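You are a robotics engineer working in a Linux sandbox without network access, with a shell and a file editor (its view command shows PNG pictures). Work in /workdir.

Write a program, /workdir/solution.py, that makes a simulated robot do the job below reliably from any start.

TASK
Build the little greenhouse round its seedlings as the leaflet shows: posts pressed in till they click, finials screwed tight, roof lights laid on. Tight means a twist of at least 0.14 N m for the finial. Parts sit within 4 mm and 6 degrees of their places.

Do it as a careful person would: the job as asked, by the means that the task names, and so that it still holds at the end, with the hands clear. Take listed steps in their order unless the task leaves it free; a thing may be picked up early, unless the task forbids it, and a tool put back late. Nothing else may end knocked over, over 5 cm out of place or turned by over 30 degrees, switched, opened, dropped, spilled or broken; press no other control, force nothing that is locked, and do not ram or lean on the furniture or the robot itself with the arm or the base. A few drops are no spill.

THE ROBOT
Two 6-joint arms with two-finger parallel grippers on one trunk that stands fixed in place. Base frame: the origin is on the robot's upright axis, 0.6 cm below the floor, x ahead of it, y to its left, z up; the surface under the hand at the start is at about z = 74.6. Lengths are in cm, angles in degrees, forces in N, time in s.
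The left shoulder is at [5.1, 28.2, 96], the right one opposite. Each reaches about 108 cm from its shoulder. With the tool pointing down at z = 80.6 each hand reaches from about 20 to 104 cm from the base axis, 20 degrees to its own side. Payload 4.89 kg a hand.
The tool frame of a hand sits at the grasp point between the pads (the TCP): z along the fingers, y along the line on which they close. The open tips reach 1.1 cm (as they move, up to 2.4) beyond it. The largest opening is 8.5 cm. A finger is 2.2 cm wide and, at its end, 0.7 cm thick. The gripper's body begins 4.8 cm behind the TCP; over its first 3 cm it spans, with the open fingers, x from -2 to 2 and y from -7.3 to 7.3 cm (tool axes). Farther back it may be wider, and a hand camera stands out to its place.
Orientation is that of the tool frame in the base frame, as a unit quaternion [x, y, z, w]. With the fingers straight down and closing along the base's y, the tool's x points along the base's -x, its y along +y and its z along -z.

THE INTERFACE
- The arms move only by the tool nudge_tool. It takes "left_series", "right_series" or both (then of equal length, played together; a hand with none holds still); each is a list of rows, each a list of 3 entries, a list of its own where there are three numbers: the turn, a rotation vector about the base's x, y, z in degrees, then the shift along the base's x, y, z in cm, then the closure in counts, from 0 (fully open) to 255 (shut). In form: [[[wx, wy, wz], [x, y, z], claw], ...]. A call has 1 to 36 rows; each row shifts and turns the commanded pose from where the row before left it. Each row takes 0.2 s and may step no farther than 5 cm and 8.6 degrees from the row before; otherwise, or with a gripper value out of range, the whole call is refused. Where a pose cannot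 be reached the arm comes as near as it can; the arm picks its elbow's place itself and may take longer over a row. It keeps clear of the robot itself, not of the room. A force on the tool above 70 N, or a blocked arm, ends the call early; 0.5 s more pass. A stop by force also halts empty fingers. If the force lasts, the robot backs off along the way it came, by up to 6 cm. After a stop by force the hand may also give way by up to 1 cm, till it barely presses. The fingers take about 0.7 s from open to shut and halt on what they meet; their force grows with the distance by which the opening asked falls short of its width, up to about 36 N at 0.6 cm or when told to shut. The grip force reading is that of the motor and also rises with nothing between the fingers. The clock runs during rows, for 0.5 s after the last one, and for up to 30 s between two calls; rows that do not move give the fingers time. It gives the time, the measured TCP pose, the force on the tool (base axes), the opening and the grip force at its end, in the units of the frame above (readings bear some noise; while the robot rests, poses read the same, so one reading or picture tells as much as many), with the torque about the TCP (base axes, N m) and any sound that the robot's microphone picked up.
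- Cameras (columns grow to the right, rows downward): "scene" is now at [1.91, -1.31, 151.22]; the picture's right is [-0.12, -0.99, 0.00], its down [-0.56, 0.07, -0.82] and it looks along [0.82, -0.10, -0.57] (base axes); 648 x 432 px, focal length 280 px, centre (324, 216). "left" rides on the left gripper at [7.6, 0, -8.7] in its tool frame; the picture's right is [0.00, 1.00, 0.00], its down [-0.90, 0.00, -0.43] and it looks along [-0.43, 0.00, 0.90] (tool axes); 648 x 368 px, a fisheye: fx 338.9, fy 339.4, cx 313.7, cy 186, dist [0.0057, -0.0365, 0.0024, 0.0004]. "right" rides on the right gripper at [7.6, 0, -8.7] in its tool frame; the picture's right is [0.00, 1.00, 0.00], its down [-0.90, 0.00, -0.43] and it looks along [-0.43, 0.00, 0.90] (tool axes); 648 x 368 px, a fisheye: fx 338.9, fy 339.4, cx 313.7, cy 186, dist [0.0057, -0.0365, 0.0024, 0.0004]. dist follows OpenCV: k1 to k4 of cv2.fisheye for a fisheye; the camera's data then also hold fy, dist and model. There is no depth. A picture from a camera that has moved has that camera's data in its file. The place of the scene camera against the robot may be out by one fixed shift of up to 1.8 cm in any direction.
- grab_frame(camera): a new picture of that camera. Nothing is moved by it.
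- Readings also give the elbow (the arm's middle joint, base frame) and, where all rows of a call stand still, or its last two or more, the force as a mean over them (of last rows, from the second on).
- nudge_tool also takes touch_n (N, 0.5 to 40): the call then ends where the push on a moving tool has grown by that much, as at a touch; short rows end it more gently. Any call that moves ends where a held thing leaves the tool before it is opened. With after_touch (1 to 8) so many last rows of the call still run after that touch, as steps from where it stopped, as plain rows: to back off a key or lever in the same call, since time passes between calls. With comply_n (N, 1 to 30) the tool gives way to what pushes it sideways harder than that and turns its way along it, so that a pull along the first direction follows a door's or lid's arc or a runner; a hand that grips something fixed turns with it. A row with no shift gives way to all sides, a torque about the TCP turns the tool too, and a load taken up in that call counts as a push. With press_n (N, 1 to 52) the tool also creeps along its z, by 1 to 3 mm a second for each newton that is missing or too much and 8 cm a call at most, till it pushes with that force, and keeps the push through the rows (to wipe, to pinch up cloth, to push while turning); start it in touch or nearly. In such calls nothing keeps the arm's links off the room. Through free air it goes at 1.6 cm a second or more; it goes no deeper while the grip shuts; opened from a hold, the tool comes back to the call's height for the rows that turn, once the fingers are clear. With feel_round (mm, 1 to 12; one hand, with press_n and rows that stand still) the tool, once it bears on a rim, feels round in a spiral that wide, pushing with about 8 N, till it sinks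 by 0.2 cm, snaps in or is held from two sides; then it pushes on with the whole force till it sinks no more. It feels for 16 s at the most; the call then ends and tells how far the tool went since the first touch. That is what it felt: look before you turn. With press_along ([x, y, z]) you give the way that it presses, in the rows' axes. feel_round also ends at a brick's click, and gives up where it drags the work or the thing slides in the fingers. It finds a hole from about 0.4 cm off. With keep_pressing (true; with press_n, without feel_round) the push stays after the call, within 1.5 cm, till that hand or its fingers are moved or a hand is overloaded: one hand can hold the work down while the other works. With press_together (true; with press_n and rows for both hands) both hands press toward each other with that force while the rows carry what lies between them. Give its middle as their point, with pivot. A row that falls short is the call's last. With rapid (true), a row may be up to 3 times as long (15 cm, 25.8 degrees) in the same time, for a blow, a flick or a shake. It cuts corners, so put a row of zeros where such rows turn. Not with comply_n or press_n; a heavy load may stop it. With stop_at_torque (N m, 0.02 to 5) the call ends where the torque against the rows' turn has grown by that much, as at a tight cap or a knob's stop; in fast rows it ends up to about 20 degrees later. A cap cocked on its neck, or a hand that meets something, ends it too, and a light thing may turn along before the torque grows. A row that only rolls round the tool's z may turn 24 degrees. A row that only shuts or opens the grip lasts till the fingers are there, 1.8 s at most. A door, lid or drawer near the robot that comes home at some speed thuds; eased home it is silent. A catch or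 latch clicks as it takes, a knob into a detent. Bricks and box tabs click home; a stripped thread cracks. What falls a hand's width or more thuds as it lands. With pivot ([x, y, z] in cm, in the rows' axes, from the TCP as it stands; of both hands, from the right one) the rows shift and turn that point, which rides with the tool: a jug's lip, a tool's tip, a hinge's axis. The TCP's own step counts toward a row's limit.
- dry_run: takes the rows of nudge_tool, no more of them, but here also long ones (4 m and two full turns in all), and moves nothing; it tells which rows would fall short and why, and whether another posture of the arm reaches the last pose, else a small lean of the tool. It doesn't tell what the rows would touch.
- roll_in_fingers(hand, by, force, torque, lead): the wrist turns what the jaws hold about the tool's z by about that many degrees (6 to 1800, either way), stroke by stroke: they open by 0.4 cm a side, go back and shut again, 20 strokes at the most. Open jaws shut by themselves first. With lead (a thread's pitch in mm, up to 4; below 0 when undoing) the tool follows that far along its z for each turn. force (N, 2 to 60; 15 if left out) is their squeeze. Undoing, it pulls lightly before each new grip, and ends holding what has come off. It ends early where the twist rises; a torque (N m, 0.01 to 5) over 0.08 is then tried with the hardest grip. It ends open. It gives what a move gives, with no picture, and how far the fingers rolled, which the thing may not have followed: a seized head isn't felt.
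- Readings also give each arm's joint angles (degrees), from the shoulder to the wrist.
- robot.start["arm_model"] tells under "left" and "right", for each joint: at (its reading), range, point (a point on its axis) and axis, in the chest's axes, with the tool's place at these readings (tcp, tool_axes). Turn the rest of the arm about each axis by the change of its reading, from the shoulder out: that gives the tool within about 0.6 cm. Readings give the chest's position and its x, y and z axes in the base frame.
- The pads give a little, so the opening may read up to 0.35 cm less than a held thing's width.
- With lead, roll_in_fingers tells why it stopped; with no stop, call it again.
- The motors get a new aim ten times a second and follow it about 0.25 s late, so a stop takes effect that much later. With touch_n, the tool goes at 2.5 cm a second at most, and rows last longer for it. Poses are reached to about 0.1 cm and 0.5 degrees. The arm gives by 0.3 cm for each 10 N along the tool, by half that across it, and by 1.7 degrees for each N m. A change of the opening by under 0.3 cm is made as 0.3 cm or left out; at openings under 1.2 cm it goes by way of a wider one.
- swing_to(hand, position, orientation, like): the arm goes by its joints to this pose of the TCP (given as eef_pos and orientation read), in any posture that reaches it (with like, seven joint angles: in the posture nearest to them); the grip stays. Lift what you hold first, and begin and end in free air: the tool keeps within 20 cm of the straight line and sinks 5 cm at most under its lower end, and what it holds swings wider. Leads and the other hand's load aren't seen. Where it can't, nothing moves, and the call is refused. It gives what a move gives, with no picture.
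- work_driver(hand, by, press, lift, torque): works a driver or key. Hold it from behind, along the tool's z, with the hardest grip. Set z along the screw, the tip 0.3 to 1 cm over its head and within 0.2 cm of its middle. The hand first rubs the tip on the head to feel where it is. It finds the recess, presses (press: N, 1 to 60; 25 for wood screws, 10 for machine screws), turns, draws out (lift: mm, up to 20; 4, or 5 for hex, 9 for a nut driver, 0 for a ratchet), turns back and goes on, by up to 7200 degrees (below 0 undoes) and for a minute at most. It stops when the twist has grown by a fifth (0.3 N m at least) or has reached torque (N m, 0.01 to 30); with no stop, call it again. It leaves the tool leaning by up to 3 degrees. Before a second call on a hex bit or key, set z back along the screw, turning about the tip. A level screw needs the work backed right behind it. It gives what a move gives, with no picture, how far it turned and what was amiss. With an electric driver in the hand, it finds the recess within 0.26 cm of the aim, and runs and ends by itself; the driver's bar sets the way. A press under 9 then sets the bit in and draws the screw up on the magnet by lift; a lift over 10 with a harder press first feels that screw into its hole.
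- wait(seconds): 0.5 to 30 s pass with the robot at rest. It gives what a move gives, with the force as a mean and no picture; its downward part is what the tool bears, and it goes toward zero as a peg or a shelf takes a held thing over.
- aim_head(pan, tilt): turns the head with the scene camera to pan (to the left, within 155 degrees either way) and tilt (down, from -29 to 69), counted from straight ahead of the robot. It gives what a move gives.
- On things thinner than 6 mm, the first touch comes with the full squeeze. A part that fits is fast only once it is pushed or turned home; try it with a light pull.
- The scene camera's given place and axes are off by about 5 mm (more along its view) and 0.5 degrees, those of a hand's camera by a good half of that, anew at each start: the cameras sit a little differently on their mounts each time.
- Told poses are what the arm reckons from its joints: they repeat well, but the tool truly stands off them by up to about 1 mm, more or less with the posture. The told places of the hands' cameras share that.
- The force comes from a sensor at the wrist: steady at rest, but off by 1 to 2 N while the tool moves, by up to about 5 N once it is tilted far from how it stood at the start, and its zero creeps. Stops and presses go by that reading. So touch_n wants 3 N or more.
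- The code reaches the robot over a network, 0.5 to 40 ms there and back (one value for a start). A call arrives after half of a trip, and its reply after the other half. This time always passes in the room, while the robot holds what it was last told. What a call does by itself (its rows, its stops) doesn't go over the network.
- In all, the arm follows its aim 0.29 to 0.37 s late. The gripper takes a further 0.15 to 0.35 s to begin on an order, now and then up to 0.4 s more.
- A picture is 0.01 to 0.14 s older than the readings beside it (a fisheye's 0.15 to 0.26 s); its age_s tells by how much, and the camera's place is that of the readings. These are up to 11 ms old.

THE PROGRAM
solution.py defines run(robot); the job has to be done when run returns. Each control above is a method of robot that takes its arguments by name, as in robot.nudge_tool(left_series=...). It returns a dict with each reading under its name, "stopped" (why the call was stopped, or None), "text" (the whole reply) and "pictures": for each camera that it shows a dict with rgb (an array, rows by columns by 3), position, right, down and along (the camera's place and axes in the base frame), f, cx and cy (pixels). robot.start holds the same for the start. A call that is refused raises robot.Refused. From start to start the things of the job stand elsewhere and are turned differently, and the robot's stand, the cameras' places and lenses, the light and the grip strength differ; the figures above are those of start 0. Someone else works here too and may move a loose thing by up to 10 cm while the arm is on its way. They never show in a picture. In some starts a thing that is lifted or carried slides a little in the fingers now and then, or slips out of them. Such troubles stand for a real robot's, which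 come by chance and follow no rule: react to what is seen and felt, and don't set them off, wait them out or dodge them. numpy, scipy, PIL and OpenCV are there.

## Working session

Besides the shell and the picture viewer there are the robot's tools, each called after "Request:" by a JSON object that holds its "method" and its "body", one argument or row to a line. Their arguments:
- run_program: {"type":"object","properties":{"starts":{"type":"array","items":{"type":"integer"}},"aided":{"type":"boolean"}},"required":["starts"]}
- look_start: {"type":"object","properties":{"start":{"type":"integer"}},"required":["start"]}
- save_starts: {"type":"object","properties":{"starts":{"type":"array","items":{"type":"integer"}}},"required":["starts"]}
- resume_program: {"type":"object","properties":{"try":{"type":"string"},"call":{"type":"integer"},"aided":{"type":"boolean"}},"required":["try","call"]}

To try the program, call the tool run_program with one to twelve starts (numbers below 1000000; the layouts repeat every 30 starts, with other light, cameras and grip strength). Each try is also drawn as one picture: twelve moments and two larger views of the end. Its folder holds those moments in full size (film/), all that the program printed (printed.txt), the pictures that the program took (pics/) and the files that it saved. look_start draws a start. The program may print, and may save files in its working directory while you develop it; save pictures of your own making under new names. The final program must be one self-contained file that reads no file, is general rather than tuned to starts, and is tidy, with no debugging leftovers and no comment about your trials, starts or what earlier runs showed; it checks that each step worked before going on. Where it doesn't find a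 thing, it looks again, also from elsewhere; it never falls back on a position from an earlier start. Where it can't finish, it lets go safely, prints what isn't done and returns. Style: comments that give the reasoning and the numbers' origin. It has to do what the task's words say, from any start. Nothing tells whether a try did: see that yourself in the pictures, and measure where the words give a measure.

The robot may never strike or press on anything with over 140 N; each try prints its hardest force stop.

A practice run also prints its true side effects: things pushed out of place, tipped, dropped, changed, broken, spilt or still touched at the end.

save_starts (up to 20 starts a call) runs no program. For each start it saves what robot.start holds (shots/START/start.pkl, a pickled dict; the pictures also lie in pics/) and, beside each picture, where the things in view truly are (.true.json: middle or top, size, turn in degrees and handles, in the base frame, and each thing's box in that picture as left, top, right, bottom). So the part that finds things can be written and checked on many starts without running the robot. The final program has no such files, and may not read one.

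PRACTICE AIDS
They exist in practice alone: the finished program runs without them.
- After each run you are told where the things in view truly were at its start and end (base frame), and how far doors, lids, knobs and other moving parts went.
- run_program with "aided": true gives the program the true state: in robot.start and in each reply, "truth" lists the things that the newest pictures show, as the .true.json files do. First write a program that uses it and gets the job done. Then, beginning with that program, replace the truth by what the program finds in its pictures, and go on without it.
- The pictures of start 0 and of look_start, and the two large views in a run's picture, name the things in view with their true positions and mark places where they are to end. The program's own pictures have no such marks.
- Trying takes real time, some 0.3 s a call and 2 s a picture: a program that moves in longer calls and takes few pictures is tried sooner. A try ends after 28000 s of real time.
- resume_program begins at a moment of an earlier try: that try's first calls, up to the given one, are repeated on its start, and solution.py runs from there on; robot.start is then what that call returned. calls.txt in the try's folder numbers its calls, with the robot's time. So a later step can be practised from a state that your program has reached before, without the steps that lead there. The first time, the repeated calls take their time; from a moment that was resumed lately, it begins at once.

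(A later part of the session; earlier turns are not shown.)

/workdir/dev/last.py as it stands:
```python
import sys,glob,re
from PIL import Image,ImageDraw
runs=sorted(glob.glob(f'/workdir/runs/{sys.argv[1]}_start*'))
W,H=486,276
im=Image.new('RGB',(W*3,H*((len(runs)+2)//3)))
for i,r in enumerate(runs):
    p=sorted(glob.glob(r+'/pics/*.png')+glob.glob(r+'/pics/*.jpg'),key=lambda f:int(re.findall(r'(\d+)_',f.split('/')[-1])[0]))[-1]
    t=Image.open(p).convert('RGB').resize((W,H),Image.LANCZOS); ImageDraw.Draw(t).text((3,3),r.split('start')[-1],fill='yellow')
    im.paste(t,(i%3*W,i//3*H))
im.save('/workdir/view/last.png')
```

Request:
{"method": "run_program", "body": {
  "starts": [750,751,752,753,754,755,756,757,758,759]
}}

```text
start 750: the program ran to its end; ended at 1331 s after 584 calls; force stops 0; side effects: none; picture: runs/049_start750/film.png
truly, at the start (base frame, cm): greenhouse plinth middle [82.2, -7.6, 75.1], turned -176.0 degrees; potted seedling middle [64.5, -14.6, 77.0], turned -169.0 degrees; potted seedling middle [71.3, -30.1, 77.0], turned 173.0 degrees; potted seedling middle [69.9, -44.1, 77.0], turned 88.0 degrees; potted seedling middle [62.9, -32.9, 77.0], turned -105.0 degrees; potted seedling middle [62.9, -41.1, 77.0], turned -147.0 degrees; long pane middle [97.9, 25.0, 79.4], turned -90.0 degrees; short pane middle [88.9, 25.0, 79.4], turned -90.0 degrees; long pane middle [93.4, 25.0, 79.4], turned -90.0 degrees; short pane middle [84.4, 25.0, 79.4], turned -90.0 degrees; gable middle [92.0, 44.0, 77.2], turned -122.0 degrees; roof light middle [80.8, -30.9, 75.3], turned 86.0 degrees; gable middle [64.6, 28.0, 77.2], turned 150.0 degrees; roof light middle [98.3, -32.8, 75.3], turned 177.0 degrees; ridge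 beam middle [66.1, 5.2, 74.4], turned -97.0 degrees; corner post middle [73.7, 30.5, 80.5], turned -85.0 degrees
truly, at the end (base frame, cm): greenhouse plinth middle [72.4, -1.9, 75.1], turned 178.0 degrees; potted seedling middle [78.5, 0.6, 78.2], turned -131.0 degrees; potted seedling middle [66.4, -4.5, 78.2], turned -159.0 degrees; potted seedling middle [72.4, -1.9, 78.2], turned 130.0 degrees; potted seedling middle [78.3, -5.0, 78.2], turned -107.0 degrees; potted seedling middle [66.5, 1.1, 78.2], turned 1.0 degrees; long pane middle [72.6, 4.3, 81.2], turned -2.0 degrees; short pane middle [82.2, -2.3, 81.2], turned -92.0 degrees; long pane middle [72.1, -8.2, 81.2], turned -2.0 degrees; short pane middle [62.6, -1.5, 81.2], turned -92.0 degrees; gable middle [82.2, -2.3, 89.6], turned 178.0 degrees; roof light middle [72.2, -6.9, 89.7], turned -2.0 degrees; gable middle [62.6, -1.6, 89.6], turned -2.0 degrees; roof light middle [72.5, 3.0, 89.7], turned 178.0 degrees; ridge beam middle [72.4, -2.0, 91.5], turned -2.0 degrees; corner post middle [62.8, 4.7, 81.1], turned -92.0 degrees
the fingers have missed the plinth; trying again
The greenhouse is built.

start 751: the program ran to its end; ended at 1256 s after 575 calls; force stops 0; side effects: none; picture: runs/049_start751/film.png
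truly, at the start (base frame, cm): greenhouse plinth middle [81.3, 4.5, 75.3], turned 79.0 degrees; potted seedling middle [74.7, -31.5, 77.2], turned 81.0 degrees; potted seedling middle [107.3, -26.4, 77.2], turned 137.0 degrees; potted seedling middle [66.3, -29.9, 77.2], turned -126.0 degrees; potted seedling middle [69.4, -21.8, 77.2], turned -159.0 degrees; potted seedling middle [78.9, -40.1, 77.2], turned 88.0 degrees; long pane middle [97.6, 33.7, 79.6], turned -84.0 degrees; short pane middle [88.6, 32.7, 79.6], turned -84.0 degrees; long pane middle [93.1, 33.2, 79.6], turned -84.0 degrees; short pane middle [84.2, 32.2, 79.6], turned -84.0 degrees; gable middle [89.1, 46.1, 77.4], turned -82.0 degrees; roof light middle [85.8, -27.7, 75.5], turned -88.0 degrees; gable middle [61.9, 9.2, 77.4], turned 10.0 degrees; roof light middle [94.5, -24.2, 75.5], turned -90.0 degrees; ridge beam middle [66.9, 0.2, 74.6], turned -88.0 degrees; corner post middle [74.1, 36.9, 80.7], turned -90.0 degrees
truly, at the end (base frame, cm): greenhouse plinth middle [79.3, 6.4, 75.3], turned 94.0 degrees; potted seedling middle [77.0, 0.2, 78.4], turned 100.0 degrees; potted seedling middle [76.0, 12.1, 78.4], turned 134.0 degrees; potted seedling middle [82.6, 0.6, 78.4], turned -151.0 degrees; potted seedling middle [79.3, 6.4, 78.4], turned -139.0 degrees; potted seedling middle [81.7, 12.6, 78.4], turned 137.0 degrees; long pane middle [73.1, 5.9, 81.4], turned -86.0 degrees; short pane middle [80.0, -3.4, 81.4], turned 4.0 degrees; long pane middle [85.6, 6.9, 81.4], turned -86.0 degrees; short pane middle [78.6, 16.1, 81.4], turned 4.0 degrees; gable middle [80.0, -3.3, 89.8], turned -86.0 degrees; roof light middle [74.3, 6.1, 89.9], turned -86.0 degrees; gable middle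 [78.5, 16.1, 89.8], turned 94.0 degrees; roof light middle [84.2, 6.7, 89.9], turned -86.0 degrees; ridge beam middle [79.2, 6.4, 91.7], turned -86.0 degrees; corner post middle [84.9, 16.6, 81.3], turned -176.0 degrees
the long pane has slipped out; trying again
the roof light has slid in the fingers; trying again
The greenhouse is built.

start 752: the program ran to its end; ended at 1240 s after 557 calls; force stops 0; side effects: none; picture: runs/049_start752/film.png
truly, at the start (base frame, cm): greenhouse plinth middle [86.6, -6.2, 74.6], turned -1.0 degrees; potted seedling middle [63.8, -34.6, 76.5], turned -28.0 degrees; potted seedling middle [85.9, -22.4, 76.5], turned -89.0 degrees; potted seedling middle [72.0, -54.7, 76.5], turned 27.0 degrees; potted seedling middle [73.7, -33.2, 76.5], turned 96.0 degrees; potted seedling middle [66.4, -47.0, 76.5], turned 172.0 degrees; long pane middle [99.4, 16.8, 78.9], turned -105.0 degrees; short pane middle [90.8, 19.2, 78.9], turned -105.0 degrees; long pane middle [95.1, 18.0, 78.9], turned -105.0 degrees; short pane middle [86.4, 20.4, 78.9], turned -105.0 degrees; gable middle [68.1, 16.5, 76.7], turned -1.0 degrees; roof light middle [81.5, -37.7, 74.8], turned -94.0 degrees; gable middle [72.6, 21.1, 76.7], turned -6.0 degrees; roof light middle [99.9, -45.7, 74.8], turned -48.0 degrees; ridge beam middle [63.0, -6.5, 73.9], turned 90.0 degrees; corner post middle [79.3, 31.4, 80.0], turned -97.0 degrees
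truly, at the end (base frame, cm): greenhouse plinth middle [72.4, -4.2, 74.6], turned -1.0 degrees; potted seedling middle [78.4, -7.2, 77.7], turned -28.0 degrees; potted seedling middle [66.5, -1.3, 77.7], turned -148.0 degrees; potted seedling middle [78.4, -1.5, 77.7], turned 115.0 degrees; potted seedling middle [66.4, -7.0, 77.7], turned 111.0 degrees; potted seedling middle [72.4, -4.2, 77.7], turned -157.0 degrees; long pane middle [72.5, 2.0, 80.7], turned 179.0 degrees; short pane middle [82.1, -4.5, 80.7], turned 89.0 degrees; long pane middle [72.2, -10.6, 80.7], turned 179.0 degrees; short pane middle [62.6, -4.1, 80.7], turned 89.0 degrees; gable middle [62.6, -4.1, 89.1], turned -1.0 degrees; roof light middle [72.4, -9.2, 89.2], turned 179.0 degrees; gable middle [82.2, -4.4, 89.1], turned -1.0 degrees; roof light middle [72.5, 0.7, 89.2], turned -1.0 degrees; ridge beam middle [72.3, -4.2, 91.0], turned -1.0 degrees; corner post middle [82.3, 1.9, 80.6], turned 179.0 degrees
The greenhouse is built.

start 753: the program ran to its end; ended at 1221 s after 549 calls; force stops 0; side effects: none; picture: runs/049_start753/film.png
truly, at the start (base frame, cm): greenhouse plinth middle [77.7, -15.1, 74.3], turned -83.0 degrees; potted seedling middle [94.4, -25.8, 76.2], turned 56.0 degrees; potted seedling middle [59.4, -43.3, 76.2], turned 176.0 degrees; potted seedling middle [74.2, -42.1, 76.2], turned -11.0 degrees; potted seedling middle [69.8, -33.4, 76.2], turned -52.0 degrees; potted seedling middle [68.5, -55.9, 76.2], turned 167.0 degrees; long pane middle [94.3, 14.1, 78.7], turned -85.0 degrees; short pane middle [85.3, 13.2, 78.7], turned -85.0 degrees; long pane middle [89.8, 13.7, 78.7], turned -85.0 degrees; short pane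 middle [80.9, 12.8, 78.7], turned -85.0 degrees; gable middle [60.8, 14.6, 76.4], turned 6.0 degrees; roof light middle [82.6, -41.5, 74.5], turned -91.0 degrees; gable middle [67.2, 16.2, 76.4], turned -1.0 degrees; roof light middle [95.0, -45.5, 74.5], turned 87.0 degrees; ridge beam middle [63.0, -20.8, 73.6], turned 92.0 degrees; corner post middle [73.1, 19.9, 79.7], turned -89.0 degrees
truly, at the end (base frame, cm): greenhouse plinth middle [68.4, -13.1, 74.3], turned -84.0 degrees; potted seedling middle [70.6, -6.8, 77.4], turned 92.0 degrees; potted seedling middle [68.4, -13.1, 77.4], turned -163.0 degrees; potted seedling middle [71.9, -18.8, 77.4], turned -20.0 degrees; potted seedling middle [65.0, -7.4, 77.4], turned 151.0 degrees; potted seedling middle [66.3, -19.3, 77.4], turned -143.0 degrees; long pane middle [62.2, -13.7, 80.5], turned -84.0 degrees; short pane middle [67.4, -3.3, 80.5], turned 6.0 degrees; long pane middle [74.6, -12.4, 80.5], turned -84.0 degrees; short pane middle [69.4, -22.8, 80.5], turned 6.0 degrees; gable middle [69.4, -22.8, 88.8], turned -84.0 degrees; roof light middle [63.4, -13.5, 89.0], turned -84.0 degrees; gable middle [67.3, -3.4, 88.8], turned -84.0 degrees; roof light middle [73.3, -12.5, 89.0], turned 96.0 degrees; ridge beam middle [68.4, -13.0, 90.8], turned 97.0 degrees; corner post middle [61.1, -4.0, 80.4], turned -84.0 degrees
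the pot is not where it was; trying again
The greenhouse is built.

start 754: the program ran to its end; ended at 1297 s after 566 calls; force stops 0; side effects: none; picture: runs/049_start754/film.png
truly, at the start (base frame, cm): greenhouse plinth middle [86.2, -0.2, 76.1], turned -40.0 degrees; potted seedling middle [70.4, -45.4, 78.0], turned -116.0 degrees; potted seedling middle [76.0, -37.1, 78.0], turned 102.0 degrees; potted seedling middle [79.0, -22.8, 78.0], turned -102.0 degrees; potted seedling middle [67.5, -36.6, 78.0], turned -14.0 degrees; potted seedling middle [70.1, -22.0, 78.0], turned 114.0 degrees; long pane middle [97.1, 26.4, 80.4], turned -92.0 degrees; short pane middle [88.1, 26.7, 80.4], turned -92.0 degrees; long pane middle [92.6, 26.5, 80.4], turned -92.0 degrees; short pane middle [83.6, 26.9, 80.4], turned -92.0 degrees; gable middle [69.4, 42.6, 78.2], turned 86.0 degrees; roof light middle [88.3, -31.1, 76.3], turned -89.0 degrees; gable middle [65.8, 25.4, 78.2], turned -30.0 degrees; roof light middle [103.8, -27.2, 76.3], turned -90.0 degrees; ridge beam middle [68.1, -5.2, 75.4], turned -90.0 degrees; corner post middle [77.1, 32.8, 81.5], turned -87.0 degrees
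truly, at the end (base frame, cm): greenhouse plinth middle [74.5, -0.5, 76.1], turned -69.0 degrees; potted seedling middle [74.4, -0.5, 79.2], turned -81.0 degrees; potted seedling middle [75.0, 6.1, 79.2], turned 152.0 degrees; potted seedling middle [79.2, -5.1, 79.2], turned -112.0 degrees; potted seedling middle [69.7, 4.1, 79.2], turned -8.0 degrees; potted seedling middle [74.1, -7.2, 79.2], turned 148.0 degrees; long pane middle [68.6, -2.7, 82.2], turned -69.0 degrees; short pane middle [71.1, 8.7, 82.2], turned 20.0 degrees; long pane middle [80.4, 1.7, 82.2], turned -69.0 degrees; short pane middle [77.9, -9.7, 82.2], turned 20.0 degrees; gable middle [71.0, 8.6, 90.6], turned 110.0 degrees; roof light middle [79.1, 1.3, 90.8], turned -69.0 degrees; gable middle [77.9, -9.7, 90.6], turned -69.0 degrees; roof light middle [69.8, -2.3, 90.8], turned 111.0 degrees; ridge beam middle [74.4, -0.5, 92.6], turned -69.0 degrees; corner post middle [65.1, 6.5, 82.1], turned -70.0 degrees
The greenhouse is built.

start 755: the program ran to its end; ended at 1188 s after 542 calls; force stops 0; side effects: none; picture: runs/049_start755/film.png
truly, at the start (base frame, cm): greenhouse plinth middle [78.4, -4.2, 74.7], turned -85.0 degrees; potted seedling middle [101.0, -37.9, 76.6], turned -168.0 degrees; potted seedling middle [94.6, -50.1, 76.6], turned 172.0 degrees; potted seedling middle [74.4, -32.7, 76.6], turned 115.0 degrees; potted seedling middle [74.2, -50.2, 76.6], turned -32.0 degrees; potted seedling middle [66.0, -22.6, 76.6], turned -147.0 degrees; long pane middle [94.7, 24.0, 79.0], turned -89.0 degrees; short pane middle [85.7, 23.9, 79.0], turned -89.0 degrees; long pane middle [90.2, 23.9, 79.0], turned -89.0 degrees; short pane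 middle [81.2, 23.9, 79.0], turned -89.0 degrees; gable middle [58.2, 33.4, 76.8], turned 8.0 degrees; roof light middle [87.6, -35.2, 74.9], turned -86.0 degrees; gable middle [66.6, 17.5, 76.8], turned -170.0 degrees; roof light middle [98.5, -17.0, 74.9], turned 91.0 degrees; ridge beam middle [63.9, -6.3, 74.0], turned -84.0 degrees; corner post middle [71.8, 33.7, 80.1], turned -85.0 degrees
truly, at the end (base frame, cm): greenhouse plinth middle [76.3, 1.7, 74.7], turned -85.0 degrees; potted seedling middle [73.0, 7.5, 77.8], turned -13.0 degrees; potted seedling middle [78.6, 8.1, 77.8], turned -136.0 degrees; potted seedling middle [74.1, -4.5, 77.8], turned 135.0 degrees; potted seedling middle [79.7, -4.0, 77.8], turned -39.0 degrees; potted seedling middle [76.3, 1.7, 77.8], turned -126.0 degrees; long pane middle [70.1, 1.2, 80.8], turned -85.0 degrees; short pane middle [75.4, 11.5, 80.8], turned 5.0 degrees; long pane middle [82.6, 2.4, 80.8], turned -85.0 degrees; short pane middle [77.2, -8.0, 80.8], turned 5.0 degrees; gable middle [75.5, 11.5, 89.2], turned 95.0 degrees; roof light middle [71.4, 1.4, 89.3], turned -85.0 degrees; gable middle [77.3, -8.0, 89.2], turned 95.0 degrees; roof light middle [81.3, 2.2, 89.3], turned 95.0 degrees; ridge beam middle [76.4, 1.8, 91.1], turned 95.0 degrees; corner post middle [69.2, 11.0, 80.7], turned -85.0 degrees
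The greenhouse is built.

start 756: the program ran to its end; ended at 1233 s after 571 calls; force stops 0; side effects: none; picture: runs/049_start756/film.png
truly, at the start (base frame, cm): greenhouse plinth middle [81.5, -10.7, 74.4], turned 63.0 degrees; potted seedling middle [73.0, -29.9, 76.3], turned -97.0 degrees; potted seedling middle [75.0, -37.4, 76.3], turned -55.0 degrees; potted seedling middle [75.3, -48.3, 76.3], turned -10.0 degrees; potted seedling middle [75.4, -57.0, 76.3], turned -3.0 degrees; potted seedling middle [66.6, -36.9, 76.3], turned 90.0 degrees; long pane middle [96.2, 20.2, 78.7], turned -100.0 degrees; short pane middle [87.3, 21.7, 78.7], turned -100.0 degrees; long pane middle [91.7, 20.9, 78.7], turned -100.0 degrees; short pane middle [82.8, 22.5, 78.7], turned -100.0 degrees; gable middle [64.3, 29.6, 76.5], turned 180.0 degrees; roof light middle [83.2, -38.3, 74.6], turned -90.0 degrees; gable middle [68.9, 21.4, 76.5], turned -6.0 degrees; roof light middle [92.1, -39.3, 74.6], turned -89.0 degrees; ridge beam middle [61.9, -7.1, 73.7], turned -96.0 degrees; corner post middle [75.5, 25.3, 79.8], turned -94.0 degrees
truly, at the end (base frame, cm): greenhouse plinth middle [72.1, -7.0, 74.4], turned 77.0 degrees; potted seedling middle [68.2, -12.2, 77.5], turned -50.0 degrees; potted seedling middle [76.2, -1.7, 77.5], turned 52.0 degrees; potted seedling middle [70.7, -0.5, 77.5], turned 142.0 degrees; potted seedling middle [73.5, -13.5, 77.5], turned -14.0 degrees; potted seedling middle [72.1, -7.0, 77.5], turned 121.0 degrees; long pane middle [65.9, -5.6, 80.5], turned -103.0 degrees; short pane middle [70.0, -16.6, 80.5], turned -13.0 degrees; long pane middle [78.2, -8.3, 80.5], turned -103.0 degrees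; short pane middle [74.2, 2.6, 80.5], turned -13.0 degrees; gable middle [70.0, -16.5, 88.9], turned 77.0 degrees; roof light middle [76.9, -8.1, 89.1], turned -103.0 degrees; gable middle [74.2, 2.6, 88.9], turned 77.0 degrees; roof light middle [67.3, -5.8, 89.1], turned -103.0 degrees; ridge beam middle [72.1, -6.9, 90.9], turned -102.0 degrees; corner post middle [68.1, 4.0, 80.4], turned -102.0 degrees
the pot is not where it was; trying again
The greenhouse is built.

start 757: the program ran to its end; ended at 1259 s after 577 calls; force stops 0; side effects: none; picture: runs/049_start757/film.png
truly, at the start (base frame, cm): greenhouse plinth middle [82.7, -6.2, 75.5], turned -100.0 degrees; potted seedling middle [68.4, -21.9, 77.4], turned 5.0 degrees; potted seedling middle [58.8, -52.0, 77.4], turned 143.0 degrees; potted seedling middle [93.4, -27.8, 77.4], turned -24.0 degrees; potted seedling middle [65.9, -28.9, 77.4], turned -118.0 degrees; potted seedling middle [71.4, -43.9, 77.4], turned -39.0 degrees; long pane middle [100.4, 18.1, 79.8], turned -105.0 degrees; short pane middle [91.7, 20.4, 79.8], turned -105.0 degrees; long pane middle [96.0, 19.2, 79.8], turned -105.0 degrees; short pane middle [87.3, 21.5, 79.8], turned -105.0 degrees; gable middle [66.4, 32.8, 77.6], turned 176.0 degrees; roof light middle [80.6, -38.2, 75.7], turned -97.0 degrees; gable middle [68.9, 17.3, 77.6], turned -7.0 degrees; roof light middle [97.8, -44.0, 75.7], turned -54.0 degrees; ridge beam middle [66.9, -6.1, 74.8], turned -81.0 degrees; corner post middle [80.2, 31.5, 80.9], turned -96.0 degrees
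truly, at the end (base frame, cm): greenhouse plinth middle [71.2, -4.4, 75.5], turned -99.0 degrees; potted seedling middle [73.0, -10.9, 78.6], turned -63.0 degrees; potted seedling middle [69.4, 2.0, 78.6], turned -59.0 degrees; potted seedling middle [75.0, 1.0, 78.6], turned -4.0 degrees; potted seedling middle [67.5, -9.9, 78.6], turned -98.0 degrees; potted seedling middle [71.2, -4.4, 78.6], turned -4.0 degrees; long pane middle [64.9, -3.4, 81.6], turned 81.0 degrees; short pane middle [69.6, -14.1, 81.6], turned 171.0 degrees; long pane middle [77.4, -5.4, 81.6], turned 81.0 degrees; short pane middle [72.7, 5.3, 81.6], turned 171.0 degrees; gable middle [72.7, 5.2, 90.0], turned 80.0 degrees; roof light middle [76.1, -5.2, 90.2], turned -99.0 degrees; gable middle [69.6, -14.1, 90.0], turned 81.0 degrees; roof light middle [66.3, -3.7, 90.2], turned 81.0 degrees; ridge beam middle [71.2, -4.4, 92.0], turned -99.0 degrees; corner post middle [75.8, -15.1, 81.5], turned 171.0 degrees
the pot is not where it was; trying again
The greenhouse is built.

start 758: the program ran to its end; ended at 1287 s after 587 calls; force stops 0; side effects: none; picture: runs/049_start758/film.png
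truly, at the start (base frame, cm): greenhouse plinth middle [87.1, -5.8, 74.9], turned 79.0 degrees; potted seedling middle [75.3, -34.9, 76.8], turned -139.0 degrees; potted seedling middle [79.2, -25.5, 76.8], turned -68.0 degrees; potted seedling middle [77.1, -48.7, 76.8], turned 27.0 degrees; potted seedling middle [70.6, -18.0, 76.8], turned -61.0 degrees; potted seedling middle [68.1, -38.6, 76.8], turned 88.0 degrees; long pane middle [98.5, 33.0, 79.2], turned -73.0 degrees; short pane middle [89.9, 30.4, 79.2], turned -73.0 degrees; long pane middle [94.2, 31.7, 79.2], turned -73.0 degrees; short pane middle [85.6, 29.1, 79.2], turned -73.0 degrees; gable middle [62.0, 27.9, 77.0], turned -178.0 degrees; roof light middle [89.6, -34.8, 75.1], turned -94.0 degrees; gable middle [70.7, 19.0, 77.0], turned 7.0 degrees; roof light middle [111.1, -33.5, 75.1], turned -121.0 degrees; ridge beam middle [66.2, 6.0, 74.2], turned -79.0 degrees; corner post middle [74.6, 35.2, 80.3], turned -85.0 degrees
truly, at the end (base frame, cm): greenhouse plinth middle [81.3, 4.2, 74.9], turned 94.0 degrees; potted seedling middle [78.2, 10.0, 78.0], turned -149.0 degrees; potted seedling middle [79.0, -2.0, 78.0], turned -49.0 degrees; potted seedling middle [84.5, -1.7, 78.0], turned 15.0 degrees; potted seedling middle [81.4, 4.1, 78.0], turned -43.0 degrees; potted seedling middle [83.7, 10.4, 78.0], turned 136.0 degrees; long pane middle [75.1, 3.8, 81.0], turned -86.0 degrees; short pane middle [80.7, 13.9, 81.0], turned 4.0 degrees; long pane middle [87.6, 4.6, 81.0], turned -86.0 degrees; short pane middle [82.0, -5.6, 81.0], turned 4.0 degrees; gable middle [80.7, 14.0, 89.4], turned -86.0 degrees; roof light middle [86.3, 4.6, 89.6], turned -86.0 degrees; gable middle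 [82.0, -5.6, 89.4], turned -86.0 degrees; roof light middle [76.4, 3.9, 89.6], turned 94.0 degrees; ridge beam middle [81.3, 4.1, 91.4], turned -86.0 degrees; corner post middle [74.4, 13.5, 80.9], turned -86.0 degrees
the pot is not where it was; trying again
the roof light has slipped out; trying again
The greenhouse is built.

start 759: the program ran to its end; ended at 1213 s after 566 calls; force stops 0; side effects: none; picture: runs/049_start759/film.png
truly, at the start (base frame, cm): greenhouse plinth middle [81.5, 1.9, 74.8], turned -85.0 degrees; potted seedling middle [69.5, -38.1, 76.7], turned -20.0 degrees; potted seedling middle [63.9, -11.8, 76.7], turned -10.0 degrees; potted seedling middle [83.1, -16.3, 76.7], turned 90.0 degrees; potted seedling middle [61.3, -24.6, 76.7], turned -12.0 degrees; potted seedling middle [60.6, -42.2, 76.7], turned 157.0 degrees; long pane middle [98.4, 28.9, 79.1], turned -86.0 degrees; short pane middle [89.5, 28.3, 79.1], turned -86.0 degrees; long pane middle [93.9, 28.6, 79.1], turned -86.0 degrees; short pane middle [85.0, 28.0, 79.1], turned -86.0 degrees; gable middle [72.0, 40.1, 76.9], turned -87.0 degrees; roof light middle [78.7, -34.6, 75.0], turned -99.0 degrees; gable middle [71.3, 26.5, 76.9], turned 0.0 degrees; roof light middle [97.9, -38.5, 75.0], turned -130.0 degrees; ridge beam middle [67.1, 3.6, 74.1], turned 77.0 degrees; corner post middle [77.6, 34.0, 80.2], turned -93.0 degrees
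truly, at the end (base frame, cm): greenhouse plinth middle [81.5, 1.9, 74.8], turned -86.0 degrees; potted seedling middle [78.3, 7.7, 77.9], turned -16.0 degrees; potted seedling middle [81.6, 2.0, 77.9], turned -5.0 degrees; potted seedling middle [83.8, 8.2, 77.9], turned 112.0 degrees; potted seedling middle [84.7, -3.8, 77.9], turned 8.0 degrees; potted seedling middle [79.3, -4.3, 77.9], turned -169.0 degrees; long pane middle [75.3, 1.5, 80.9], turned -86.0 degrees; short pane middle [80.7, 11.8, 80.9], turned 4.0 degrees; long pane middle [87.8, 2.5, 80.9], turned -86.0 degrees; short pane middle [82.2, -7.9, 80.9], turned 4.0 degrees; gable middle [82.2, -7.8, 89.3], turned -86.0 degrees; roof light middle [76.5, 1.6, 89.4], turned -86.0 degrees; gable middle [80.8, 11.6, 89.3], turned 94.0 degrees; roof light middle [86.5, 2.4, 89.4], turned -86.0 degrees; ridge beam middle [81.5, 2.0, 91.2], turned -85.0 degrees; corner post middle [87.0, 12.2, 80.8], turned -176.0 degrees
the finial is not where it was; trying again
The greenhouse is built.
```

```bash
cd /workdir && python dev/last.py 049
```

```text
(no output)
```

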